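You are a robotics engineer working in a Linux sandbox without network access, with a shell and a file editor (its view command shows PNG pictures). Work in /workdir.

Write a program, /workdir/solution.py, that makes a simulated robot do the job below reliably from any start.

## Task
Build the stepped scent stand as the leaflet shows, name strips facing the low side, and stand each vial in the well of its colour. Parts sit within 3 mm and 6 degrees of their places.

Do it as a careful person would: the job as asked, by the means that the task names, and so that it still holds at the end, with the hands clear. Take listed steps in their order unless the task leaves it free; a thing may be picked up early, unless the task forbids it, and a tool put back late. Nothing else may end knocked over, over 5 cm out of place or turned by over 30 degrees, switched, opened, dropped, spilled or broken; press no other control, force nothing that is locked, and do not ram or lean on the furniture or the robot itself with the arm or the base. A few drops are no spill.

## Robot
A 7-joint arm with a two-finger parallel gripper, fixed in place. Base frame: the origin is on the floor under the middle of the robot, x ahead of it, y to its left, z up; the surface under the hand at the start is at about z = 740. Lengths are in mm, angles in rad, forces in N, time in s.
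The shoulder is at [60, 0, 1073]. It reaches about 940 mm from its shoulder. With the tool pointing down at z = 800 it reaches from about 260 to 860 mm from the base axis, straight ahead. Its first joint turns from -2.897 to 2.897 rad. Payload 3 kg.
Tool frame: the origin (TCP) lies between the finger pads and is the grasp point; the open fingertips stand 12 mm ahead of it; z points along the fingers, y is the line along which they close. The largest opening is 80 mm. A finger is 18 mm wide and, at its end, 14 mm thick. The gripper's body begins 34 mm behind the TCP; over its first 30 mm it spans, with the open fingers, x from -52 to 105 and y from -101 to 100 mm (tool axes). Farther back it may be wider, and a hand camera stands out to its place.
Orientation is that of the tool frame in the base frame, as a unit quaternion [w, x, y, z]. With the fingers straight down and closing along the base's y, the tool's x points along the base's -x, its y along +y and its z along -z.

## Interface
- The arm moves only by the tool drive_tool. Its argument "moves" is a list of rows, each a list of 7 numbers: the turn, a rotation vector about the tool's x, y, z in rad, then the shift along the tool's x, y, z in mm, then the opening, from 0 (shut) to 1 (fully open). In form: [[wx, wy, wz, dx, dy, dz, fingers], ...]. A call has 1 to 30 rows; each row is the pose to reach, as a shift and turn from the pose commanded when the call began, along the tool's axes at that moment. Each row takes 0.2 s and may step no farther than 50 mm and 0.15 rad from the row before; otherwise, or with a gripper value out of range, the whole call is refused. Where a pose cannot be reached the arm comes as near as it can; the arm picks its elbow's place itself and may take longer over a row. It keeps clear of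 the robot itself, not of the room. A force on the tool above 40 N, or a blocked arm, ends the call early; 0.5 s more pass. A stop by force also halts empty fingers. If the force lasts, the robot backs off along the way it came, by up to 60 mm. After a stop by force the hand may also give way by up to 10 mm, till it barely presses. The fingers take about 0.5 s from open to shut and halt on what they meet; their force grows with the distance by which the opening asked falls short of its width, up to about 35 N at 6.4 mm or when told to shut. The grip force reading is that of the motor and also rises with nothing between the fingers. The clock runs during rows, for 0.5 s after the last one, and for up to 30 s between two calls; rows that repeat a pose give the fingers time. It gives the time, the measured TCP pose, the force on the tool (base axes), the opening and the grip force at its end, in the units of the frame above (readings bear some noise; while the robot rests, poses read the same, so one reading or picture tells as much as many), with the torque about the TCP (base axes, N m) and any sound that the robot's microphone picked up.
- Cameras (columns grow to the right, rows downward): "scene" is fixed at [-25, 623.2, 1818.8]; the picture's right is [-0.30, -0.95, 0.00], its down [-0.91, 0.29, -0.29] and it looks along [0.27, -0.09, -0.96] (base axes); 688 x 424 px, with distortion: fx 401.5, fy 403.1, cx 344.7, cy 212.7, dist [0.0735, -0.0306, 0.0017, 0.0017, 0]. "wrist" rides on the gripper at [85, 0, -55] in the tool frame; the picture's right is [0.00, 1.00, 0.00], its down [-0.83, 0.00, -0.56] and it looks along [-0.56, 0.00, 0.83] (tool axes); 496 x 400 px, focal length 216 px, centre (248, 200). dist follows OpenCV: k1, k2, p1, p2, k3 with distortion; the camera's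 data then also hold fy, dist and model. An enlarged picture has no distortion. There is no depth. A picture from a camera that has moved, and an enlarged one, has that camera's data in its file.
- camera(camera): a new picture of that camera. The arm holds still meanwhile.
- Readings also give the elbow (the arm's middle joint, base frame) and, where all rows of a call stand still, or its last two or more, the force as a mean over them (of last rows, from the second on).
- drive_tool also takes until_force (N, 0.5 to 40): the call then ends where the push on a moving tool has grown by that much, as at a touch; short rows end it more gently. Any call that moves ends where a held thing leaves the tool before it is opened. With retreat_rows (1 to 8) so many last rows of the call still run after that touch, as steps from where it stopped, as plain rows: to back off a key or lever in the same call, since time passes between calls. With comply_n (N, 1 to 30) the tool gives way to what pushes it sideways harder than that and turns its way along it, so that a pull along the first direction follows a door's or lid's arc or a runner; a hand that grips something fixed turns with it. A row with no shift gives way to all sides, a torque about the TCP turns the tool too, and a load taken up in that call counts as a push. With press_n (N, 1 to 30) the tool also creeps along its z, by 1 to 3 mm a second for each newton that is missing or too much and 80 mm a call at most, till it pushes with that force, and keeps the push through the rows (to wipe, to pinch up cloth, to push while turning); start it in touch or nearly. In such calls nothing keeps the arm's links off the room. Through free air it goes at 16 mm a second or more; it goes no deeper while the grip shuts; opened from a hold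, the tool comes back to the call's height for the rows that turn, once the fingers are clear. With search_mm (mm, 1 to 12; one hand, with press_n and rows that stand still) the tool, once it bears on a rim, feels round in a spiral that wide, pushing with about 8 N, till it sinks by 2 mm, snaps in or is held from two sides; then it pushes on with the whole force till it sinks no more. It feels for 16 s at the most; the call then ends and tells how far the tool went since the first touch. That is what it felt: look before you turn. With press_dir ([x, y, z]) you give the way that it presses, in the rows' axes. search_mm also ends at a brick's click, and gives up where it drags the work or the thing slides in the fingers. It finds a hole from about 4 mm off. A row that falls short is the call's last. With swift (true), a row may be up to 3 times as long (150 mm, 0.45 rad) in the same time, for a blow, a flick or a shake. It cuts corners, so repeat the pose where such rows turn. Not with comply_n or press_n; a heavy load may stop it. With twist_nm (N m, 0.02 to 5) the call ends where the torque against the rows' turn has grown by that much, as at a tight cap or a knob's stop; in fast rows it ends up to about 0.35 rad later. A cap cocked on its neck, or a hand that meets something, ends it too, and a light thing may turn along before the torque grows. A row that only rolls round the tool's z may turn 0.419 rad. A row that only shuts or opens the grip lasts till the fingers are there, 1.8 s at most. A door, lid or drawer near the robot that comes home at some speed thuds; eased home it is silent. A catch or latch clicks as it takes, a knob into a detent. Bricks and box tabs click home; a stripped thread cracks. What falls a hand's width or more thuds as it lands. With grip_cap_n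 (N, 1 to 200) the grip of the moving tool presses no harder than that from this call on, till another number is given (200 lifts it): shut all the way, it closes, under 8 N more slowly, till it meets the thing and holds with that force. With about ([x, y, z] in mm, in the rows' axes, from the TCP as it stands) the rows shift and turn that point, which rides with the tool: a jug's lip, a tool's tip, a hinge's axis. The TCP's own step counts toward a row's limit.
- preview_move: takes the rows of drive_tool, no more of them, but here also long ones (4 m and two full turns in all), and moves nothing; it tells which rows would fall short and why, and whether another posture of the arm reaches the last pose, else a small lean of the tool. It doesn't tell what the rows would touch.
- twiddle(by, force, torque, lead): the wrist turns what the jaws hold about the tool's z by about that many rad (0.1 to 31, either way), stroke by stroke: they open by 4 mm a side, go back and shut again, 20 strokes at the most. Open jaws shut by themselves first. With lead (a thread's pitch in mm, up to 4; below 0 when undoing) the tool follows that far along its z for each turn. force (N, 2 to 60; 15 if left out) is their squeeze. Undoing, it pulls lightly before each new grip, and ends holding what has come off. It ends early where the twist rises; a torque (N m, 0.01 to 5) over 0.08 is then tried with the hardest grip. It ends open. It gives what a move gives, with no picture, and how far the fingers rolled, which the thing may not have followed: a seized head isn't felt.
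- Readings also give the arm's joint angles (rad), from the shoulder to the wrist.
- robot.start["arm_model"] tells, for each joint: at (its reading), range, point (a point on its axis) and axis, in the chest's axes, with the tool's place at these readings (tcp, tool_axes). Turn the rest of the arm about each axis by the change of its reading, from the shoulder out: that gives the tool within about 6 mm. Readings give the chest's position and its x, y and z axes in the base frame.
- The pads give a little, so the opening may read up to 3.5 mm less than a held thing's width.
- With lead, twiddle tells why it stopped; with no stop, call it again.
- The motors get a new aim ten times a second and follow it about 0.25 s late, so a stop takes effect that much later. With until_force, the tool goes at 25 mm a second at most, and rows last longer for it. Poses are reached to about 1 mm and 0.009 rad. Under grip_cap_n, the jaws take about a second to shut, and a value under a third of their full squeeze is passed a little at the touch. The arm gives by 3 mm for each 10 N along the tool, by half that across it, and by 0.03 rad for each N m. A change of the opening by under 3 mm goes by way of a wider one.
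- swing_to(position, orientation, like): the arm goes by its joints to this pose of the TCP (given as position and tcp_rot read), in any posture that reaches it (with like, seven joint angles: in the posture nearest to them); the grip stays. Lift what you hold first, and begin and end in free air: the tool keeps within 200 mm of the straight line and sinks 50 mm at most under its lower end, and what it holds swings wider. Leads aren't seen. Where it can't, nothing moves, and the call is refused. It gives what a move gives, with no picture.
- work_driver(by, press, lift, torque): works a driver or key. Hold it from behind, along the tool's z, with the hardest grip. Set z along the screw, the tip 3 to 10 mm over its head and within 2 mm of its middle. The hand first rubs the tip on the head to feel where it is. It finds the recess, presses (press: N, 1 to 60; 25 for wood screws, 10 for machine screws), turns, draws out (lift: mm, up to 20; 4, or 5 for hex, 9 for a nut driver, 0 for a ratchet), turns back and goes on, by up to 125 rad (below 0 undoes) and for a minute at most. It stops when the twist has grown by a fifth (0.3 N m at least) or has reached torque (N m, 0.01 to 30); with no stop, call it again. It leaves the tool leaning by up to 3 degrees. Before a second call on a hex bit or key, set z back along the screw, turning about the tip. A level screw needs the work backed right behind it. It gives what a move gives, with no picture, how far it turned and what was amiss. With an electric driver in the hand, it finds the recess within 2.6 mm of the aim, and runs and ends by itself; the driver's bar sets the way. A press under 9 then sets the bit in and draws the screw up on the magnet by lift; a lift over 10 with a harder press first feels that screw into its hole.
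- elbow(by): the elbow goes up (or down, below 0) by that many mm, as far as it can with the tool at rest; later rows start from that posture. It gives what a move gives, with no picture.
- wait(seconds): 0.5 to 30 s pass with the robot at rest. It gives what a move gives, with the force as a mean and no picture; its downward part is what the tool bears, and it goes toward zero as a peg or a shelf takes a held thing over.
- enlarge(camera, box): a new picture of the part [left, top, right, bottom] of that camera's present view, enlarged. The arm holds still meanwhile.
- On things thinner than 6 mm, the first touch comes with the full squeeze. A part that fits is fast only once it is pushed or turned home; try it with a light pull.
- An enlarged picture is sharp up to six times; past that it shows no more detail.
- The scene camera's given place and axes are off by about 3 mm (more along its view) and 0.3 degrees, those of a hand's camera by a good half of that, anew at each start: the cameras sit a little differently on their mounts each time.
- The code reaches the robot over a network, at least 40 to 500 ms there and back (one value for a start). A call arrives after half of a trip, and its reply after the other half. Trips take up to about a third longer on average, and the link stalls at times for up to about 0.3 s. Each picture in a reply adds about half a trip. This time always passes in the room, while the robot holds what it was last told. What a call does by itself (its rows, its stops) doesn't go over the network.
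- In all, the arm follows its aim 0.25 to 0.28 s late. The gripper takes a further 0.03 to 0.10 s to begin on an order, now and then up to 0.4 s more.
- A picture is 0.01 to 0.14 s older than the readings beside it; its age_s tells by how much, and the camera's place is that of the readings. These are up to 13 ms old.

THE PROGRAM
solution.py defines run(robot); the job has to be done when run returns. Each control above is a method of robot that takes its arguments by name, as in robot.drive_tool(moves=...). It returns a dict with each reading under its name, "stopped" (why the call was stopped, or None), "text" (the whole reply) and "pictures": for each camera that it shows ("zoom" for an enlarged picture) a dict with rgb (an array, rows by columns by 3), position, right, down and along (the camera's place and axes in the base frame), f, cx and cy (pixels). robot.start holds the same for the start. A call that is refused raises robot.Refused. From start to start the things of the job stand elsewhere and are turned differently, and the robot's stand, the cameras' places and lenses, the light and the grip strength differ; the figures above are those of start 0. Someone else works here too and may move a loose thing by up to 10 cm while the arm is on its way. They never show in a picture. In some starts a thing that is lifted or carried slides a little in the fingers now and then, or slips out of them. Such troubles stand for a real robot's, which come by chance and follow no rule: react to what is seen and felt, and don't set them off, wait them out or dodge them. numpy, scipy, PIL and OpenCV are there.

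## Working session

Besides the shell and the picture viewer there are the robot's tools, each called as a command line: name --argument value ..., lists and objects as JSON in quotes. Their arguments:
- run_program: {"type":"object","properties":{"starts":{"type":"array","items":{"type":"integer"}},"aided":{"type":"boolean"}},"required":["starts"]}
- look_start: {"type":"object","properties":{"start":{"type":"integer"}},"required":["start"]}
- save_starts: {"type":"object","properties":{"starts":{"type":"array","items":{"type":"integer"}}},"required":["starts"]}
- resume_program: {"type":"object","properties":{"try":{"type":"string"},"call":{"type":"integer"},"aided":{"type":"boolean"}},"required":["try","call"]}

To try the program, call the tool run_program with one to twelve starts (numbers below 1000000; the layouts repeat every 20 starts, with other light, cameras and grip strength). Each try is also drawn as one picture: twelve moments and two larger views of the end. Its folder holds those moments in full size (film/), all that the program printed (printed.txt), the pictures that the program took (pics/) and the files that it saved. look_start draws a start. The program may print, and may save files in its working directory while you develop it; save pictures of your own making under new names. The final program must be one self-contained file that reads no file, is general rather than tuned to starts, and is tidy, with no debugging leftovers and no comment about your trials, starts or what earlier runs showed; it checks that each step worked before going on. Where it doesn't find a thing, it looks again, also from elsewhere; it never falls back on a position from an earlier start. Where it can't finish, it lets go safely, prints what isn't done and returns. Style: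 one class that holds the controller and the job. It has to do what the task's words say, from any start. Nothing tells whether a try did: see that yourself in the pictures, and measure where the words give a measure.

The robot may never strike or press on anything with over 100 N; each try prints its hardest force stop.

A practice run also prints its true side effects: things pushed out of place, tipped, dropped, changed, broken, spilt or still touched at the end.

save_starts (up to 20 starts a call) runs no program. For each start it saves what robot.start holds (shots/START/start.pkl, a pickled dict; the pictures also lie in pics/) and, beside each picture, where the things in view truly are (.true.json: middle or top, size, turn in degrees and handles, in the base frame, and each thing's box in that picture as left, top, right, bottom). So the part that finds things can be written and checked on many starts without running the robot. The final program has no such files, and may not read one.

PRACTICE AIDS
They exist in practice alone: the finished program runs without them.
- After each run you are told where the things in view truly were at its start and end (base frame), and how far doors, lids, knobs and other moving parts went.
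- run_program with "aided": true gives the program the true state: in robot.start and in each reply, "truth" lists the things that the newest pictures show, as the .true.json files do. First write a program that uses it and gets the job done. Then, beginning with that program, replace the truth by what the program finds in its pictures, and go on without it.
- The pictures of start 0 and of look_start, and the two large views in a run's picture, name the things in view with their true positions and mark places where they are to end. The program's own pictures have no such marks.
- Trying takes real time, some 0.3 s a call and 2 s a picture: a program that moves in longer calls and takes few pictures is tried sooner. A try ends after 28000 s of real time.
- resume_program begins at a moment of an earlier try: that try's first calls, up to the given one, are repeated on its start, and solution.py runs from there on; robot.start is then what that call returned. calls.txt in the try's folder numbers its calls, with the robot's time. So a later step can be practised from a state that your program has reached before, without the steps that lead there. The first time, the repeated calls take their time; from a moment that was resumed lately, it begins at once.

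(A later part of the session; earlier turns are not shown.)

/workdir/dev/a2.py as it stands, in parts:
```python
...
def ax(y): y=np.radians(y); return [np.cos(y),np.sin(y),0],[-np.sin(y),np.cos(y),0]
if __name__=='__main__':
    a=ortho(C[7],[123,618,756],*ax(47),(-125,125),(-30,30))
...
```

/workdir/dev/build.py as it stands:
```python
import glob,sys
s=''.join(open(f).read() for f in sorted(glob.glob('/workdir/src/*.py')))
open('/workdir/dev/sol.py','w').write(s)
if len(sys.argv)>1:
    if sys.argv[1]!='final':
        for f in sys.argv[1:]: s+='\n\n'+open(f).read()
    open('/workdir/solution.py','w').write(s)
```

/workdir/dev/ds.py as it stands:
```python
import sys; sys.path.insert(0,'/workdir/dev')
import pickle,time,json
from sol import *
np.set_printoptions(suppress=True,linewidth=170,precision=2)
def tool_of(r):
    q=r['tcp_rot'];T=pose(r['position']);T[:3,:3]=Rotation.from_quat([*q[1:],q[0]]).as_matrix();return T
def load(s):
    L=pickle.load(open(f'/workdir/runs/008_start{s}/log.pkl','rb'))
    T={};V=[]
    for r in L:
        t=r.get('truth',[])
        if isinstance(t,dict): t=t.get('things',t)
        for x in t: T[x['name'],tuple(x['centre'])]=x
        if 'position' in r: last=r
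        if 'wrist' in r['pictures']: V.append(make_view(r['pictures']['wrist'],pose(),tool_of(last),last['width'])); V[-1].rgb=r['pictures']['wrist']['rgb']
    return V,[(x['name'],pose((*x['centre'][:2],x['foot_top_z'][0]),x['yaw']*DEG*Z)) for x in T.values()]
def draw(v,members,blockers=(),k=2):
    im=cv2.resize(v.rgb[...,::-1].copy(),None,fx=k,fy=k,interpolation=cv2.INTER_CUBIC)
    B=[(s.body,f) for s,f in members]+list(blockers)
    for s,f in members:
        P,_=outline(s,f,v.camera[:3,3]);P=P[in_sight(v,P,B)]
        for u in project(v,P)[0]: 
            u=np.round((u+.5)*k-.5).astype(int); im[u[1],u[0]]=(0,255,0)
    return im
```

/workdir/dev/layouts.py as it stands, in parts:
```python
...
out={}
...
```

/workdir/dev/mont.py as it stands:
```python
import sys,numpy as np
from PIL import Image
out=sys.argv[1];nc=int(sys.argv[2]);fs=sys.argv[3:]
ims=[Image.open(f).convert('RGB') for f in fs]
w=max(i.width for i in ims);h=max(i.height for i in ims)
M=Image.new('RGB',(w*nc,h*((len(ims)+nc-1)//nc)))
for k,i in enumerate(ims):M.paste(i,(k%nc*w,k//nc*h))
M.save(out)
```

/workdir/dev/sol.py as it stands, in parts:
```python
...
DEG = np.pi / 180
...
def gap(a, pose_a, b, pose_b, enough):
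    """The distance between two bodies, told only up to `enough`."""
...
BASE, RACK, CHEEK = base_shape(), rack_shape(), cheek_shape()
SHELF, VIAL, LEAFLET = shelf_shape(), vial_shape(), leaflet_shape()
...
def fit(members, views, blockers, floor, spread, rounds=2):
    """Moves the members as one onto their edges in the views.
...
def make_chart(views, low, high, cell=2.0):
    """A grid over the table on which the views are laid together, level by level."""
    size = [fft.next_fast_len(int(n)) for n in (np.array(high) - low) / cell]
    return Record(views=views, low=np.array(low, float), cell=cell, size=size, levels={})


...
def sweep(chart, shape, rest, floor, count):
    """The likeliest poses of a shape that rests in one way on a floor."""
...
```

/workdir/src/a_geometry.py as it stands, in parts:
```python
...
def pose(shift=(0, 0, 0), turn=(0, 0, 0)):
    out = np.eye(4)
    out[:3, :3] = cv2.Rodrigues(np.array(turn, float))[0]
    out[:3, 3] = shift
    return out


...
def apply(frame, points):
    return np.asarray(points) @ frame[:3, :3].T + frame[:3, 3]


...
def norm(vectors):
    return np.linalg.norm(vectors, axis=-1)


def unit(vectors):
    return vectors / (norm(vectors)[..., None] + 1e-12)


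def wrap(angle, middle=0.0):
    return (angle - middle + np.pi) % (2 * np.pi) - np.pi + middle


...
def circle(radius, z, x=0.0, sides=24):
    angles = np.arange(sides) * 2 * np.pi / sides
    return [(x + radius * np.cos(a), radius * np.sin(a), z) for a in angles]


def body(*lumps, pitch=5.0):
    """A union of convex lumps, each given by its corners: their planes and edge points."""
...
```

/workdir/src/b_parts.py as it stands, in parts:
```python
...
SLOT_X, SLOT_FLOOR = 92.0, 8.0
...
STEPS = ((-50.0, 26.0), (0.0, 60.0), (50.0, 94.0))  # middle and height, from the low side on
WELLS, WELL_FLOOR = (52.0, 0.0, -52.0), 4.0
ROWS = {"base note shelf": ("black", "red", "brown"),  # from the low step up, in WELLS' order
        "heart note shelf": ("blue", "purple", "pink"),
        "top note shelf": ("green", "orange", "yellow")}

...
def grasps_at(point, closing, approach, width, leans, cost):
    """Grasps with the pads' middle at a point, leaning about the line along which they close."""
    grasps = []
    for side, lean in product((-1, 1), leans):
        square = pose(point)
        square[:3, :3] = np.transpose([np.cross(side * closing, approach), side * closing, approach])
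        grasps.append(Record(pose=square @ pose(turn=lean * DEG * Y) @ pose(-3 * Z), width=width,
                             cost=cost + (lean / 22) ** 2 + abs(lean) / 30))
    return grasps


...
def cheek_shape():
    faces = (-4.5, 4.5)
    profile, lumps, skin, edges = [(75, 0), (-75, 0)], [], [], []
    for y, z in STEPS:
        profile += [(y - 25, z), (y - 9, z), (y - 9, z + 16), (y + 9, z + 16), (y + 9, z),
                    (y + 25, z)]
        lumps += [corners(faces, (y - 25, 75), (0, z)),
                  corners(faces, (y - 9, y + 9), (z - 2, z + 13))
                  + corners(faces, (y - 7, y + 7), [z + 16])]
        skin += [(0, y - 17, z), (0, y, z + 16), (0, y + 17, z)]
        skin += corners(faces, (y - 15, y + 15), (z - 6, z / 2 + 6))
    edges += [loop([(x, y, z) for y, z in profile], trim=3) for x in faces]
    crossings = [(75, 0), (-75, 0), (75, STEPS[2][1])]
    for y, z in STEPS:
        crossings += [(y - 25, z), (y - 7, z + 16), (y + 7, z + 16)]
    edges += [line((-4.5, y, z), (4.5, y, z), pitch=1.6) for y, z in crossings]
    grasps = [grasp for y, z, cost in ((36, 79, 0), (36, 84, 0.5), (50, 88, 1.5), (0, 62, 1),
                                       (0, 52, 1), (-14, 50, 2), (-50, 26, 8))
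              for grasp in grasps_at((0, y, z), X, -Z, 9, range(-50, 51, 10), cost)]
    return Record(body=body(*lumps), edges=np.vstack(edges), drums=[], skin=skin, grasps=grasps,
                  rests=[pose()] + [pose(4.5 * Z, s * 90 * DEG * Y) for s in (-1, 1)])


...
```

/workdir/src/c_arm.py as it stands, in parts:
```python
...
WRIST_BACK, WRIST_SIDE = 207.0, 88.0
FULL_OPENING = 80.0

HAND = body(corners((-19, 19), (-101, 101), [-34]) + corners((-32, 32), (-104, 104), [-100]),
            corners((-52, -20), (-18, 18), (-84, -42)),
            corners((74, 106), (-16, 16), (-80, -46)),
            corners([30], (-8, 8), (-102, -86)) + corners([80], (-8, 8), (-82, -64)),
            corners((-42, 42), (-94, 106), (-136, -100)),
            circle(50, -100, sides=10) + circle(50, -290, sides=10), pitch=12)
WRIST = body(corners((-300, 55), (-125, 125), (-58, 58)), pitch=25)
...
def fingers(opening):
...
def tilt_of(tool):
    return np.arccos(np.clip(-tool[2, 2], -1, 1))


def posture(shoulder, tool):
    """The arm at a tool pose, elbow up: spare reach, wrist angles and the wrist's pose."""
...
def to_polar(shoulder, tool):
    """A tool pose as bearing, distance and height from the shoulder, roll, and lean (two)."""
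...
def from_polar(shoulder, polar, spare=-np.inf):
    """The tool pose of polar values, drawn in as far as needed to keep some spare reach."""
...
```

View /workdir/start0/pics/000_scene.png

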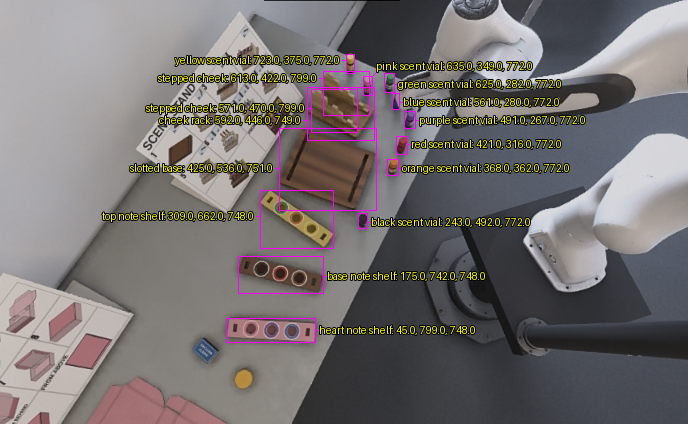

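View /workdir/start0/pics/000_wrist.png

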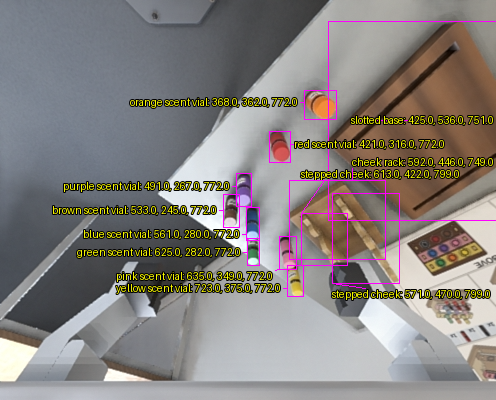

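```bash
cd /workdir && cat dev/layouts.py; python3 -c "
import json
for x in json.load(open('shots/0/pics/000_scene.true.json')) if isinstance(json.load(open('shots/0/pics/000_scene.true.json')),list) else json.load(open('shots/0/pics/000_scene.true.json')).items(): print(x)
" | cut -c1-400 | head -40; ls runs runs/008_start20 view
```

```text
from ds import *
out={}
for s in range(20):
    T={}
    for k in (s,s+20):
        for c in ('scene','wrist'):
            for x in json.load(open(f'shots/{k}/pics/000_{c}.true.json'))['things']: T[x['name'],tuple(x['centre'])]=x
    T=[(x['name'],pose((*x['centre'][:2],x['foot_top_z'][0]),x['yaw']*DEG*Z)) for x in T.values()]
    if not any('rack' in n for n,f in T):
        a,b=[f for n,f in T if 'stepped' in n];r=a.copy();r[:3,3]=(a[:3,3]+b[:3,3])/2-4*Z;T.append(('cheek rack',r))
    if not any('leaflet' in n for n,f in T):
        best=None
        for k in (s,s+20):
            c=dict(pickle.load(open(f'shots/{k}/start.pkl','rb'))['pictures']['scene'])
            K=np.array([[c['f'],0,c['cx']],[0,c['fy'],c['cy']],[0,0,1]]);K2=K.copy();K2[1,1]=c['f']
            c['rgb']=cv2.undistort(c['rgb'],K,np.array(c['dist']),None,K2)
            V=[make_view(c,pose(),pose((-300,-300,1000)),80)]
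            for cc in sweep(make_chart(V,(100,0),(1300,1200),3.),LEAFLET,pose(),740,10):
                r=fit([(LEAFLET,cc)],V,[],740,(8,8,0,0,0,.02))
                if r.amount>40 and(best is None or r.score>best[0]):best=r.score,r.motion@cc
        print(s,best[0],best[1][:3,3],turn_of(best[1])/DEG);T.append(('leaflet',best[1]))
    out[s]=T
pickle.dump(out,open('dev/layouts.pkl','wb'))
('time_s', 0.0)
('things', [{'name': 'slotted base', 'centre': [425.0, 536.0, 751.0], 'size': [230.0, 180.0, 22.0], 'yaw': 52.0, 'tilt': 0, 'foot_top_z': [740.0, 762.0], 'box': [279, 128, 376, 210]}, {'name': 'stepped cheek', 'centre': [571.0, 470.0, 799.0], 'size': [9.0, 150.0, 110.0], 'yaw': -49.0, 'tilt': 0, 'foot_top_z': [744.0, 854.0], 'box': [311, 89, 357, 132]}, {'name': 'stepped cheek', 'centre': [613.0, 
runs:
002_start1
003_start0
005_start4
006_start4
007_start9
008_start20
008_start21
008_start22
008_start23
008_start24
008_start25
008_start26
008_start27
008_start28
008_start29

runs/008_start20:
calls.txt
film
film.png
log.pkl
pics
printed.txt
solution.py

view:
a.png
b.png
sv0.png
sv12.png
sv18.png
sv6.png
```

```bash
cd /workdir && cat > dev/plan_draw.py <<'EOF'
from ds import *
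SH={'slotted':BASE,'rack':RACK,'shelf':SHELF,'vial':VIAL,'leaflet':LEAFLET,'stepped':CHEEK}
def shape(n):
    for k in SH:
        if k in n: return SH[k]
COL=dict(black=(0,0,0),red=(0,0,255),brown=(40,70,120),blue=(255,0,0),purple=(200,0,140),pink=(200,150,255),green=(0,160,0),orange=(0,140,255),yellow=(0,220,230))
def draw_plan(T,title,k=0.42):
    im=np.full((int(1150*k),int(1150*k),3),255,np.uint8)
    px=lambda P:np.round(np.c_[(1000-P[:,1]),(1050-P[:,0])]*k).astype(np.int32)
    for r in (300,500,700,800,900): cv2.circle(im,tuple(map(int,px(np.array([[60,0]]))[0])),int(r*k),(220,220,220))
    for n,f in T:
        s=shape(n);c=(150,150,150)
        for kk in COL:
            if kk in n:c=COL[kk]
        if 'base note' in n:c=COL['brown']
        if 'heart' in n:c=COL['pink']
        if 'top note' in n:c=COL['yellow']
        if s is None: cv2.circle(im,tuple(map(int,px(f[None,:3,3])[0])),6,(0,0,0));continue
        h=cv2.convexHull(px(apply(f,s.body.points)))
        if s in (VIAL,SHELF) if False else (s is VIAL or s is SHELF): cv2.fillConvexPoly(im,h,c)
        else: cv2.polylines(im,[h],True,(60,60,60))
        if s is SHELF or s is LEAFLET or s is CHEEK: cv2.polylines(im,[px(apply(f,[[0,0,0],[0,-50,0]]))],False,(0,0,0))
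    cv2.putText(im,title,(5,20),0,.7,(0,0,0))
    return im
if __name__=='__main__':
    L=pickle.load(open('dev/layouts.pkl','rb'))
    I=[draw_plan(L[s],str(s),.33) for s in range(20)]
    cv2.imwrite('view/plans.png',np.vstack([np.hstack(I[i:i+5]) for i in range(0,20,5)]))
    for s in range(20): print(s,len(L[s]),[n for n,f in L[s] if shape(n) is None])
EOF
python3 dev/build.py && python3 dev/plan_draw.py
```

```text
0 17 []
1 17 []
2 18 ['votive']
3 18 ['votive']
4 17 []
5 17 []
6 17 []
7 18 ['votive']
8 18 ['votive']
9 18 ['votive']
10 17 []
11 18 ['votive']
12 18 ['votive']
13 17 []
14 17 []
15 18 ['votive']
16 17 []
17 18 ['votive']
18 17 []
19 18 ['votive']
```

View /workdir/view/plans.png

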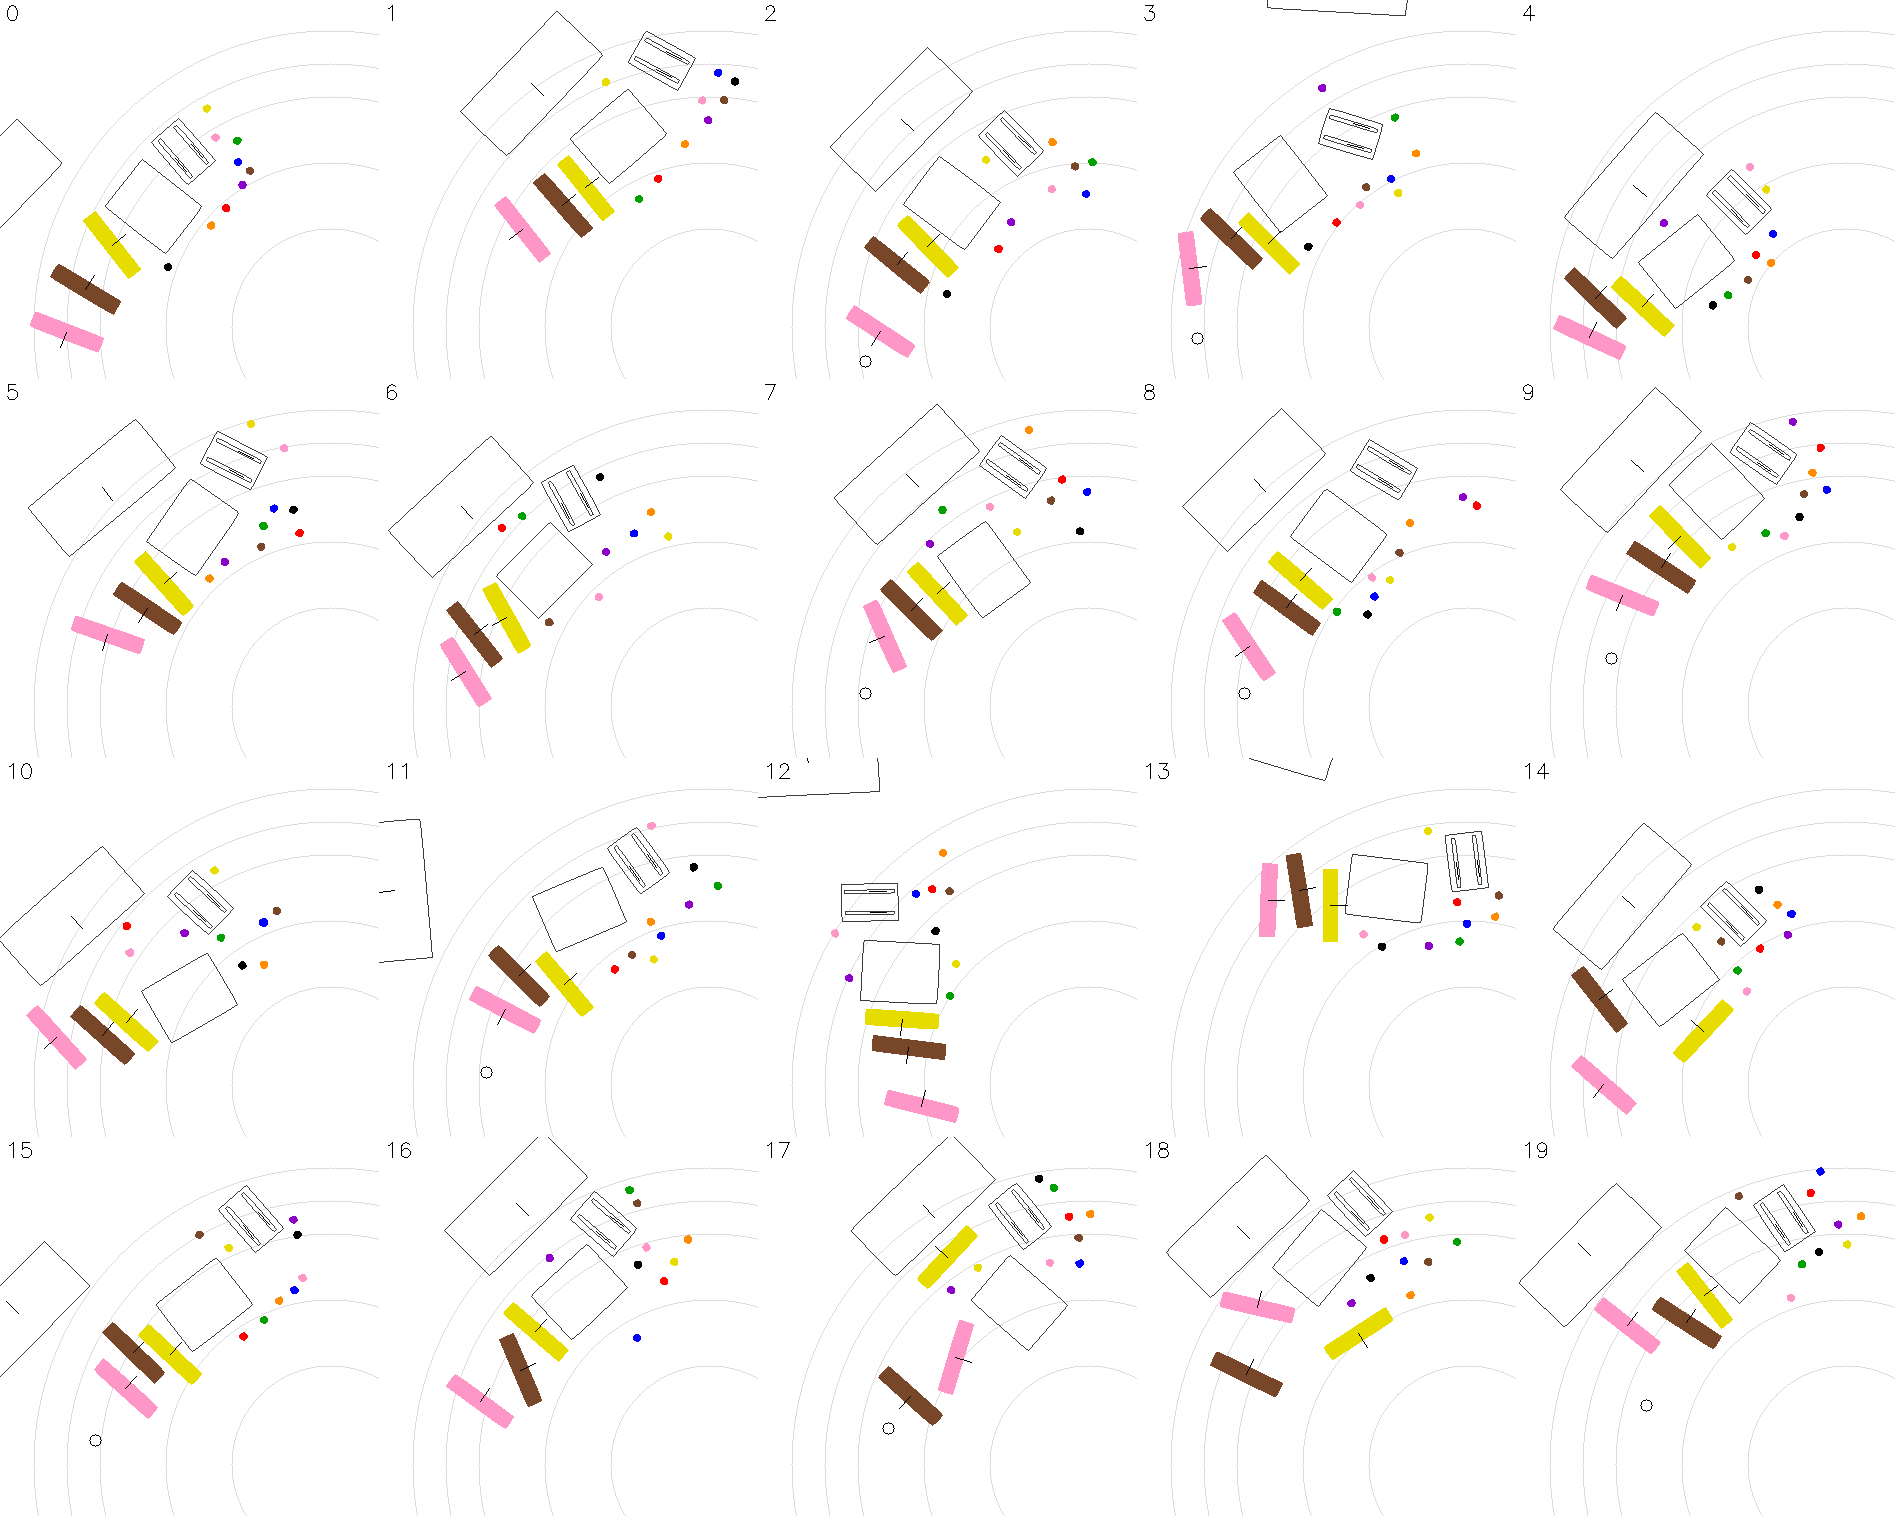

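```bash
cd /workdir && python3 - <<'EOF'
import re
s=open('dev/layouts.py').read()
s=s.replace("""            for cc in sweep(make_chart(V,(100,0),(1300,1200),3.),LEAFLET,pose(),740,10):
                r=fit([(LEAFLET,cc)],V,[],740,(8,8,0,0,0,.02))
                if r.amount>40 and""","""            b=[f for n,f in T if 'slotted' in n][0][:3,3]
            if s<10 and k>=20: V=load(k)[0]
            for cc in sweep(make_chart(V,b[:2]-600,b[:2]+600,3.),LEAFLET,pose(),740,40):
                if norm(cc[:3,3]-b)>480 or cc[:3,1]@unit(cc[:3,3]-b)<.6 or cc[:3,1]@b<0: continue
                r=fit([(LEAFLET,cc)],V,[],740,(8,8,0,0,0,.02))
                if r.amount>40 and""").replace("print(s,best[0]","""if best is None: print(s,'none');out[s]=T;continue
        print(s,best[0]""")
open('dev/layouts.py','w').write(s)
EOF
python3 dev/layouts.py
cat > dev/t7.py <<'EOF'
from ds import *
import glob
for f in ['runs/005_start4/log.pkl','runs/006_start4/log.pkl','runs/007_start9/log.pkl','runs/008_start21/log.pkl']:
    try:L=pickle.load(open(f,'rb'))
    except Exception as e: print(e);continue
    R=[r for r in L if 'joint angles' in r]
    for r in R[::max(1,len(R)//6)]:
        t=tool_of(r);sh=np.array([60,0,1073.]);p=posture(sh,t);q=r['joint angles']
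        print(np.array(q[2:]),'model %.2f %.2f %.2f spare %.0f tilt %.0f'%(p.twist,p.bend,p.roll,p.spare,tilt_of(t)/DEG),'%.4f'%abs(from_polar(sh,to_polar(sh,t))-t).max())
s=pickle.load(open('shots/3/start.pkl','rb'));print(s.keys());print(s['arm_model'])
EOF
python3 dev/t7.py
```

```text
0 0.7142222887970965 [592.97 758.44 740.  ] [ -0.    -0.   -45.41]
1 0.6797891891361477 [795.1  538.31 740.  ] [  0.    -0.   -43.41]
2 0.7107512767251167 [689.67 566.67 740.  ] [  0.    0.  -44.3]
3 0.6709752804068532 [731.83 693.72 740.  ] [ -0.     0.   -44.63]
5 0.6813712622944068 [732.75 680.22 740.  ] [  0.    -0.   -50.81]
6 0.620958465282531 [660.62 750.43 740.  ] [ -0.    -0.   -46.91]
7 0.7344841075599801 [761.86 550.12 740.  ] [  0.     0.   -47.72]
8 0.6586109153791998 [745.53 645.88 740.  ] [  0.     0.   -45.33]
9 0.8597276107886831 [805.35 652.9  740.  ] [ -0.    -0.   -42.98]
10 0.8626166843118939 [572.16 785.25 740.  ] [ -0.    -0.   -48.29]
11 0.8122534848707835 [712.13 665.11 740.  ] [  0.    0.  -46.9]
12 0.7375626436517545 [337.44 918.31 740.  ] [-0.    0.   -1.82]
13 0.754252147580823 [948.27 370.99 740.  ] [ -0.    -0.   -91.55]
14 0.639775074456971 [631.91 678.96 740.  ] [  0.     0.   -40.51]
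15 0.6456149189718607 [756.55 613.75 740.  ] [  0.    -0.   -52.42]
16 0.828579250318706 [848.5  585.32 740.  ] [ -0.    -0.   -44.89]
17 0.6492453984096211 [845.07 500.8  740.  ] [  0.     0.   -46.13]
18 0.6438934572437411 [780.48 695.52 740.  ] [ -0.    -0.   -45.69]
19 0.6598056175098556 [939.26 437.76 740.  ] [  0.     0.   -44.54]
[ 0.29  2.25 -0.    0.87  0.4 ] model 0.00 0.87 0.40 spare 266 tilt 0 0.0000
[ 0.28  2.32 -0.12  0.58  0.48] model 0.00 0.58 0.39 spare 284 tilt 0 0.0000
[ 0.31  2.29 -0.03  0.77  0.42] model 0.00 0.77 0.40 spare 277 tilt 0 0.0000
[ 0.08  2.36 -0.    0.76  1.5 ] model 0.00 0.76 1.50 spare 296 tilt 0 0.0000
[ 0.08  2.4  -0.02  0.61  1.51] model 0.00 0.61 1.50 spare 306 tilt 0 0.0000
[ 0.22  2.4  -0.05  0.61 -0.04] model 0.00 0.61 -0.08 spare 306 tilt 0 0.0000
[ 0.23  2.37 -0.01  0.76 -0.07] model 0.00 0.76 -0.08 spare 296 tilt 0 0.0000
[-0.53  1.92  0.24  0.91  2.07] model 0.00 0.89 2.22 spare 181 tilt 0 0.0000
[-0.41  1.94  0.37  0.67  1.98] model 0.00 0.63 2.22 spare 187 tilt 0 0.0000
[-0.15  1.94  0.1   0.77  0.58] model 0.01 0.77 0.63 spare 185 tilt 0 0.0000
[ 0.09  1.94 -0.08  0.66 -0.87] model 0.00 0.66 -0.92 spare 185 tilt 0 0.0000
[ 0.06  2.21 -0.02  0.78  0.  ] model 0.01 0.78 -0.01 spare 253 tilt 0 0.0000
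[ 0.33  1.86 -0.04  1.17  0.23] model 0.00 1.17 0.20 spare 167 tilt 0 0.0000
[ 1.62  2.34 -2.86  0.5  -2.29] model 2.69 0.75 -0.01 spare 313 tilt 87 0.0000
[ 1.57  2.27 -1.08  1.64  0.92] model 0.11 1.02 0.20 spare 300 tilt 21 0.0000
[ 1.48  2.56 -1.13  1.43  1.31] model 0.05 0.79 0.45 spare 388 tilt 21 0.0000
[ 1.16  0.94 -0.78  1.89  0.59] model 0.05 1.73 0.25 spare 24 tilt 21 0.0000
[Errno 2] No such file or directory: 'runs/007_start9/log.pkl'
[0.02 2.42 0.01 1.01 0.66] model 0.00 1.01 0.67 spare 313 tilt 0 0.0000
[ 0.18  2.6   0.08  0.94 -0.06] model 0.01 0.94 0.01 spare 368 tilt 0 0.0000
[-0.19  2.6  -0.1   0.95  0.08] model 0.01 0.94 0.01 spare 366 tilt 0 0.0000
[-0.56  2.59 -0.29  0.98  0.23] model 0.00 0.94 0.00 spare 366 tilt 0 0.0000
[-0.47  1.74  0.16  1.12 -0.11] model 0.00 1.11 -0.01 spare 140 tilt 0 0.0000
[-0.16  1.74  0.04  1.11 -0.03] model 0.01 1.11 0.00 spare 139 tilt 0 0.0000
[ 0.15  1.74 -0.05  1.11  0.03] model 0.00 1.11 0.00 spare 138 tilt 0 0.0000
dict_keys(['stopped', 'text', 'time', 'position', 'tcp_rot', 'wrist_force', 'moment', 'width', 'gripper_force', 'joint angles', 'elbow', 'chest position', 'chest axes', 'pictures', 'arm_model'])
{'at': [1.10008, -0.26337, -0.09233, 2.30733, -0.02705, 1.09659, 1.02329], 'range': [[-2.86234, 2.86234], [-1.72788, 1.72788], [-2.86234, 2.86234], [0.10472, 3.03687], [-2.86234, 2.86234], [-0.57596, 3.12414], [-3.64774, 2.07694]], 'point': [[60.0, 0.0, 0.0], [60.0, 0.0, 0.0], [22.7, -73.3, 305.1], [65.4, -6.1, 326.5], [264.8, 316.6, 224.5], [264.8, 316.6, 224.5], [310.6, 391.8, 117.5]], 'axis': [[0.0, 0.0, 1.0], [-0.8913, 0.4534, 0.0], [-0.118, -0.232, 0.9655], [-0.8472, 0.5308, 0.024], [0.4631, 0.7597, -0.4566], [-0.8539, 0.5205, -0.0001], [0.0001, 0.0001, -1.0]], 'slides': [False, False, False, False, False,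 False, False], 'tcp': [310.6, 391.8, 17.5], 'tool_axes': [[-1.0, -0.0002, -0.0001], [-0.0002, 1.0, 0.0001], [0.0001, 0.0001, -1.0]]}
```

```bash
cd /workdir && cat > src/e_plan.py <<'EOF'
# ---------------------------------------------------------------- choosing grasps

def strain(arm):
    """What a posture costs; infinite where a joint comes too near its limit."""
    off_middle = abs(arm.roll + 45 * DEG)
    if arm.spare < 8 or arm.bend < 0.2 or arm.twist > 100 * DEG or off_middle > 150 * DEG:
        return np.inf
    return ((max(0, 35 - arm.spare) / 15) ** 2 + (arm.twist / 0.8) ** 2
            + (max(0, off_middle - 125 * DEG) / 0.3) ** 2 + 0.1 * abs(arm.roll))


def clearance(solid, frame, obstacles, floor, enough):
    """A body's distance from the table and the obstacles, told only up to `enough`."""
    return min([enough, apply(frame, solid.points)[:, 2].min() - floor]
               + [gap(solid, frame, *obstacle, enough) for obstacle in obstacles])


def stance(room, shape, place, grasp, plays, limit=np.inf):
    """The cheapest way to have the hand round a part at a place, or None.

    room holds the shoulder, the table's height and the obstacles; plays are the amounts by
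    which the fingers may open beyond the part, the best first.
    """
    own = gap(HAND, grasp.pose, shape.body, pose(), 8)
    tools = [place @ twin @ grasp.pose for twin in shape.twins]
    tools = [(tool, posture(room.shoulder, tool)) for tool in tools if tilt_of(tool) < 62 * DEG]
    best = None
    for tool, arm in sorted(tools, key=lambda pair: strain(pair[1])):
        cost = strain(arm) + (tilt_of(tool) / 0.4) ** 2 + tilt_of(tool) / 0.5 + (8 - own) / 4
        if cost >= limit or own < 2:
            continue
        hand = clearance(HAND, tool, room.obstacles, room.floor, 15)
        cost += ((15 - hand) / 4) ** 2
        if hand < 3 or cost >= limit:
            continue
        if clearance(WRIST, arm.wrist, room.obstacles, room.floor, 15) < 15:
            continue
        for play in plays:
            opening = round(grasp.width + play)
            tips = clearance(fingers(opening), tool, room.obstacles, room.floor - 5, 6)
            total = cost + ((6 - tips) / 1.5) ** 2 + (plays[0] - play) / 8
            if tips > 1.5 and total < limit:
                best, limit = Record(tool=tool, opening=opening, cost=total), total
            if tips >= 6:
                break
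    return best


def choose_grasp(room, shape, start, goal):
    """The cheapest grasp that takes a part from its start to a goal, or None."""
    best, limit = None, np.inf
    for grasp in sorted(shape.grasps, key=lambda grasp: grasp.cost + tilt_of(start @ grasp.pose)):
        take = stance(room, shape, start, grasp, TAKING_PLAYS, limit - grasp.cost)
        put = take and stance(room, shape, goal, grasp, LEAVING_PLAYS, limit - grasp.cost - take.cost)
        if put:
            limit = grasp.cost + take.cost + put.cost
            best = Record(grasp=grasp, take=take, put=put, cost=limit)
    return best


EOF
python3 - <<'EOF'
s=open('/workdir/src/b_parts.py').read()
s=s.replace("""width=width,
                             cost=cost + (lean / 22) ** 2 + abs(lean) / 30))""","""width=width,
                             cost=cost))""")
s=s.replace("""skin=skin, grasps=grasps,
                  rests=[pose()] + [pose(4.5""","""skin=skin, grasps=grasps,
                  twins=[pose()], rests=[pose()] + [pose(4.5""")
s=s.replace("""drums=[], skin=skin, grasps=grasps,
                  rests=[pose(), pose(16""","""drums=[], skin=skin, grasps=grasps, twins=[pose()],
                  rests=[pose(), pose(16""")
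s=s.replace("""skin=skin, grasps=grasps,
                  rests=[pose(), pose(glass""","""skin=skin, grasps=grasps,
                  twins=[pose(turn=spin * DEG * Z) for spin in range(0, 360, 15)],
                  rests=[pose(), pose(glass""")
open('/workdir/src/b_parts.py','w').write(s)
s=open('/workdir/src/c_arm.py').read()
s=s.replace("FULL_OPENING = 80.0\n","FULL_OPENING = 80.0\nTAKING_PLAYS, LEAVING_PLAYS = (24, 14, 8), (12, 7)\n")
open('/workdir/src/c_arm.py','w').write(s)
EOF
cat > dev/t8.py <<'EOF'
from plan_draw import *
L=pickle.load(open('dev/layouts.pkl','rb'))
sh=np.array([60,0,1073.])
for s in map(int,sys.argv[1:]):
  for flip in (0,1):
    t0=time.time()
    T={}
    for n,f in L[s]:
        if shape(n): T[n if n not in T else n+'2']=[shape(n),f]
    S=T['slotted base'][1]@pose(turn=flip*np.pi*Z)
    ch=['stepped cheek','stepped cheek2']
    far=np.sign(S[:3,0]@(S[:3,3]-T['cheek rack'][1][:3,3]))
    ch.sort(key=lambda n:norm(T[n][1][:3,3]-S[:3,3]))
    steps=[(ch[0],pose((far*SLOT_X,0,8))),(ch[1],pose((-far*SLOT_X,0,8)))]
    for n,(y,z) in zip(ROWS,STEPS): steps.append((n,pose((0,y,z+8))))
    for n,(y,z) in list(zip(ROWS,STEPS))[::-1]:
        for c,x in zip(ROWS[n],WELLS): steps.append((c+' scent vial',pose((x,y,z+12))))
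    o=[]
    for n,g in steps:
        room=Record(shoulder=sh,floor=740,obstacles=[(a.body,f) for k,(a,f) in T.items() if k!=n])
        p=choose_grasp(room,*T[n],S@g)
        o.append('%s:%s'%(n[:3],'%.0f/%d'%(p.cost,round(tilt_of(p.take.tool)/DEG)) if p else 'XXXX'))
        T[n][1]=S@g
    print(s,flip,'%4d'%(wrap(np.arctan2(S[1,1],S[0,1])-np.arctan2(S[1,3],S[0,3]-60))/DEG),' '.join(o),'%.0fs'%(time.time()-t0),flush=True)
EOF
python3 dev/build.py; export OMP_NUM_THREADS=1 OPENBLAS_NUM_THREADS=1; (python3 dev/t8.py 0 1 2 3 4 5 6 7 8 9 > /tmp/a &  python3 dev/t8.py 10 11 12 13 14 15 16 17 18 19 >/tmp/b; wait); cat /tmp/a /tmp/b
```

```text
0 0   86 ste:2/0 ste:1/0 bas:0/0 hea:2/10 top:0/0 gre:0/0 ora:0/0 yel:0/0 blu:1/0 pur:1/0 pin:1/0 bla:4/10 red:3/15 bro:3/15 3s
0 1  -93 ste:2/0 ste:1/0 bas:0/0 hea:2/0 top:8/10 gre:0/0 ora:1/5 yel:0/0 blu:0/0 pur:0/0 pin:0/0 bla:4/10 red:5/10 bro:4/20 4s
1 0   15 ste:4/10 ste:16/40 bas:0/0 hea:0/0 top:5/0 gre:0/0 ora:0/0 yel:3/5 blu:2/15 pur:2/10 pin:1/0 bla:2/15 red:3/15 bro:3/10 4s
1 1 -164 ste:5/10 ste:13/30 bas:0/0 hea:0/0 top:6/0 gre:0/0 ora:0/0 yel:1/10 blu:0/0 pur:0/0 pin:0/0 bla:4/15 red:5/10 bro:4/10 4s
2 0   95 ste:2/0 ste:1/0 bas:0/0 hea:0/0 top:1/0 gre:0/0 ora:0/0 yel:0/0 blu:0/0 pur:0/0 pin:0/0 bla:3/15 red:5/5 bro:3/15 3s
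2 1  -84 ste:2/0 ste:1/0 bas:0/0 hea:0/0 top:XXXX gre:0/0 ora:0/0 yel:1/10 blu:0/0 pur:0/0 pin:0/0 bla:4/10 red:5/25 bro:4/20 4s
3 0 -104 ste:5/10 ste:2/10 bas:2/0 hea:XXXX top:3/10 gre:0/0 ora:0/0 yel:0/0 blu:0/0 pur:5/20 pin:0/0 bla:4/20 red:6/10 bro:8/25 4s
3 1   75 ste:7/10 ste:1/0 bas:2/0 hea:XXXX top:3/10 gre:0/0 ora:0/0 yel:0/0 blu:1/0 pur:5/20 pin:2/10 bla:3/15 red:3/15 bro:3/15 3s
4 0  -28 ste:2/0 ste:1/0 bas:0/0 hea:1/0 top:18/30 gre:0/5 ora:0/5 yel:0/0 blu:1/5 pur:9/30 pin:0/0 bla:5/5 red:4/10 bro:3/15 4s
4 1  151 ste:2/0 ste:1/0 bas:0/0 hea:1/0 top:20/30 gre:1/5 ora:0/5 yel:0/0 blu:1/5 pur:0/0 pin:0/0 bla:6/25 red:4/15 bro:4/15 4s
5 0 -162 ste:4/10 ste:XXXX bas:0/0 hea:0/0 top:XXXX gre:0/0 ora:3/5 yel:XXXX blu:0/0 pur:0/0 pin:1/5 bla:4/20 red:4/10 bro:5/10 4s
5 1   17 ste:2/10 ste:5/20 bas:0/0 hea:0/0 top:14/10 gre:0/0 ora:0/0 yel:13/40 blu:3/15 pur:2/10 pin:2/10 bla:3/15 red:3/15 bro:3/15 4s
6 0   -5 ste:2/10 ste:1/10 bas:0/0 hea:0/0 top:XXXX gre:2/10 ora:0/0 yel:0/0 blu:1/0 pur:0/0 pin:0/0 bla:3/10 red:XXXX bro:3/15 3s
6 1  174 ste:2/10 ste:2/10 bas:0/0 hea:0/0 top:XXXX gre:1/10 ora:0/0 yel:0/0 blu:0/0 pur:0/0 pin:0/0 bla:3/15 red:3/20 bro:6/15 3s
7 0   88 ste:2/0 ste:2/10 bas:0/0 hea:0/0 top:1/0 gre:0/0 ora:6/25 yel:0/0 blu:1/0 pur:2/10 pin:1/0 bla:3/15 red:3/15 bro:3/15 3s
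7 1  -91 ste:2/0 ste:4/10 bas:0/0 hea:0/0 top:XXXX gre:0/0 ora:6/25 yel:1/5 blu:0/0 pur:0/0 pin:0/0 bla:5/10 red:5/25 bro:4/20 4s
8 0  105 ste:2/0 ste:2/10 bas:0/0 hea:0/0 top:0/0 gre:0/0 ora:0/0 yel:0/0 blu:0/0 pur:0/0 pin:9/20 bla:3/15 red:3/15 bro:3/15 4s
8 1  -74 ste:2/0 ste:2/10 bas:0/0 hea:0/0 top:6/0 gre:0/0 ora:0/0 yel:0/0 blu:0/0 pur:0/0 pin:0/0 bla:4/10 red:4/10 bro:4/10 4s
9 0  102 ste:XXXX ste:5/20 bas:0/0 hea:1/0 top:1/0 gre:1/5 ora:0/0 yel:3/10 blu:6/10 pur:9/30 pin:0/0 bla:XXXX red:4/20 bro:3/15 4s
9 1  -77 ste:XXXX ste:6/10 bas:1/0 hea:0/0 top:XXXX gre:0/0 ora:0/0 yel:2/10 blu:0/0 pur:10/30 pin:7/20 bla:4/10 red:3/15 bro:6/15 4s
10 0  151 ste:2/0 ste:1/0 bas:1/0 hea:6/10 top:3/0 gre:0/0 ora:0/0 yel:0/0 blu:0/0 pur:0/0 pin:0/0 bla:3/15 red:3/15 bro:3/15 3s
10 1  -28 ste:2/0 ste:1/0 bas:1/0 hea:6/10 top:4/10 gre:0/0 ora:0/0 yel:0/0 blu:0/0 pur:0/0 pin:0/0 bla:5/5 red:3/10 bro:3/10 3s
11 0  -13 ste:2/0 ste:1/0 bas:0/0 hea:0/0 top:0/0 gre:0/0 ora:0/0 yel:0/0 blu:0/0 pur:0/0 pin:2/10 bla:2/15 red:3/15 bro:3/15 3s
11 1  166 ste:2/0 ste:1/0 bas:0/0 hea:0/0 top:0/0 gre:0/0 ora:0/0 yel:0/0 blu:0/0 pur:0/0 pin:1/10 bla:3/15 red:3/15 bro:4/10 3s
12 0  117 ste:8/20 ste:XXXX bas:1/0 hea:0/0 top:5/10 gre:8/20 ora:3/15 yel:0/0 blu:1/5 pur:XXXX pin:XXXX bla:3/15 red:3/15 bro:3/15 4s
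12 1  -62 ste:9/20 ste:XXXX bas:0/0 hea:0/0 top:XXXX gre:0/0 ora:3/15 yel:2/10 blu:1/5 pur:3/0 pin:XXXX bla:4/15 red:3/15 bro:3/15 4s
13 0  -29 ste:2/0 ste:1/0 bas:1/0 hea:5/10 top:6/0 gre:0/0 ora:0/0 yel:0/5 blu:0/0 pur:0/0 pin:0/0 bla:3/15 red:3/15 bro:3/15 3s
13 1  150 ste:2/0 ste:1/0 bas:1/0 hea:5/10 top:17/10 gre:0/0 ora:0/0 yel:0/5 blu:0/0 pur:0/0 pin:0/0 bla:4/10 red:3/15 bro:3/15 3s
14 0  -21 ste:2/0 ste:1/0 bas:9/0 hea:0/0 top:4/10 gre:0/0 ora:0/0 yel:3/5 blu:0/0 pur:0/0 pin:0/0 bla:3/10 red:3/15 bro:3/15 3s
14 1  158 ste:2/0 ste:1/0 bas:4/0 hea:0/0 top:0/0 gre:0/0 ora:0/0 yel:0/0 blu:0/0 pur:0/0 pin:0/0 bla:3/15 red:3/15 bro:3/15 3s
15 0    0 ste:2/10 ste:3/10 bas:2/0 hea:0/0 top:8/0 gre:0/0 ora:0/0 yel:0/5 blu:1/0 pur:1/0 pin:0/0 bla:3/10 red:3/10 bro:3/10 3s
15 1  179 ste:2/10 ste:4/20 bas:2/0 hea:0/0 top:8/0 gre:0/0 ora:0/0 yel:0/0 blu:0/0 pur:0/0 pin:0/0 bla:3/15 red:5/5 bro:3/15 3s
16 0    5 ste:3/10 ste:3/10 bas:0/0 hea:0/0 top:XXXX gre:7/25 ora:0/0 yel:0/0 blu:2/0 pur:6/0 pin:1/0 bla:3/15 red:3/15 bro:2/15 3s
16 1 -174 ste:3/10 ste:5/10 bas:0/0 hea:0/0 top:XXXX gre:7/25 ora:0/0 yel:0/0 blu:0/0 pur:1/5 pin:0/0 bla:3/15 red:4/15 bro:4/15 3s
17 0  115 ste:2/10 ste:3/10 bas:0/0 hea:0/0 top:XXXX gre:4/20 ora:0/0 yel:0/0 blu:0/0 pur:0/0 pin:0/0 bla:9/30 red:3/15 bro:3/15 3s
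17 1  -64 ste:2/10 ste:4/10 bas:0/0 hea:0/0 top:XXXX gre:4/20 ora:0/0 yel:0/0 blu:0/0 pur:0/0 pin:0/0 bla:XXXX red:4/10 bro:4/10 3s
18 0   14 ste:7/20 ste:9/30 bas:0/0 hea:2/0 top:11/20 gre:2/15 ora:2/10 yel:1/10 blu:2/15 pur:2/10 pin:1/0 bla:2/15 red:2/15 bro:3/15 3s
18 1 -165 ste:XXXX ste:XXXX bas:XXXX hea:2/0 top:1/0 gre:0/0 ora:0/0 yel:0/0 blu:0/0 pur:0/0 pin:1/5 bla:XXXX red:XXXX bro:XXXX 4s
19 0  -72 ste:9/20 ste:2/10 bas:2/0 hea:1/0 top:XXXX gre:0/0 ora:0/0 yel:0/5 blu:17/40 pur:0/0 pin:0/0 bla:4/10 red:4/15 bro:XXXX 3s
19 1  107 ste:XXXX ste:2/10 bas:0/0 hea:1/0 top:2/0 gre:0/0 ora:0/0 yel:0/0 blu:14/40 pur:0/0 pin:0/0 bla:7/5 red:3/15 bro:XXXX 3s
```

```bash
cd /workdir && python3 - <<'EOF'
s=open('dev/t8.py').read()
s=s.replace("        T[n][1]=S@g\n","""        if not p and DIAG:
            for lab,f,pl in (('take',T[n][1],TAKING_PLAYS),('put',S@g,LEAVING_PLAYS)):
                def ok(keep):
                    rm=Record(shoulder=sh,floor=740,obstacles=[(a.body,ff) for k,(a,ff) in T.items() if k!=n and keep(k)])
                    return any(stance(rm,T[n][0],f,gr,pl) for gr in T[n][0].grasps)
                if not ok(lambda k:True):
                    r=f[:3,3]-sh
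                    print('    ',s,flip,n,lab,'r %.0f'%norm(r[:2]),'yaw-az %.0f'%(wrap(np.arctan2(f[1,0],f[0,0])-np.arctan2(r[1],r[0]))/DEG),'free' if ok(lambda k:False) else 'UNREACH',[m for m in T if m!=n and norm(T[m][1][:3,3]-f[:3,3])<400 and ok(lambda k:k!=m)])
        T[n][1]=S@g
""").replace("for s in map","import os;DIAG=os.environ.get('DIAG')\nfor s in map").replace("    print(s,flip,'%4d'","    if not DIAG:print(s,flip,'%4d'")
open('dev/t8.py','w').write(s)
EOF
export OMP_NUM_THREADS=1 OPENBLAS_NUM_THREADS=1 DIAG=1; (python3 dev/t8.py 3 5 6 9 12 > /tmp/a &  python3 dev/t8.py 16 17 18 19 >/tmp/b; wait); cat /tmp/a /tmp/b
```

```text
     3 0 heart note shelf take r 859 yaw-az -71 UNREACH []
     3 1 heart note shelf take r 859 yaw-az -71 UNREACH []
     5 0 top note shelf take r 626 yaw-az -12 free ['stepped cheek', 'orange scent vial']
     5 0 yellow scent vial take r 890 yaw-az 149 free ['top note shelf']
     6 0 top note shelf take r 670 yaw-az 143 free ['base note shelf', 'brown scent vial']
     6 0 red scent vial take r 830 yaw-az 87 free []
     6 1 top note shelf take r 670 yaw-az 143 free ['stepped cheek', 'brown scent vial']
     9 0 stepped cheek put r 850 yaw-az 11 UNREACH []
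     9 0 black scent vial put r 822 yaw-az 15 free ['pink scent vial', 'blue scent vial']
     9 1 stepped cheek put r 850 yaw-az -169 UNREACH []
     9 1 top note shelf take r 719 yaw-az 180 free ['base note shelf']
     12 0 stepped cheek2 take r 885 yaw-az -48 free []
     12 0 purple scent vial take r 795 yaw-az 103 free ['top note shelf']
     12 0 pink scent vial take r 895 yaw-az 100 free []
     12 1 stepped cheek2 take r 885 yaw-az -48 free []
     12 1 top note shelf take r 599 yaw-az -165 free ['base note shelf']
     12 1 pink scent vial take r 895 yaw-az 100 free []
     16 0 top note shelf take r 661 yaw-az -4 free ['stepped cheek']
     16 1 top note shelf take r 661 yaw-az -4 free ['stepped cheek', 'base note shelf']
     17 0 top note shelf take r 759 yaw-az 103 free ['leaflet']
     17 1 top note shelf take r 759 yaw-az 103 free ['leaflet']
     17 1 black scent vial take r 878 yaw-az -44 free []
     18 1 base note shelf put r 818 yaw-az 103 UNREACH []
     18 1 black scent vial put r 807 yaw-az 100 free ['purple scent vial', 'blue scent vial', 'green scent vial']
     18 1 red scent vial put r 818 yaw-az 103 free ['orange scent vial']
     18 1 brown scent vial put r 831 yaw-az 107 free ['pink scent vial', 'yellow scent vial']
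     19 0 top note shelf take r 669 yaw-az -2 free ['base note shelf']
     19 0 brown scent vial take r 875 yaw-az -48 free []
     19 1 brown scent vial take r 875 yaw-az -48 free []
```

```bash
cd /workdir && python3 dev/mont.py view/a.png 2 shots/12/pics/000_scene.png shots/19/pics/000_scene.png shots/6/pics/000_scene.png shots/17/pics/000_scene.png
```

```text
(no output)
```

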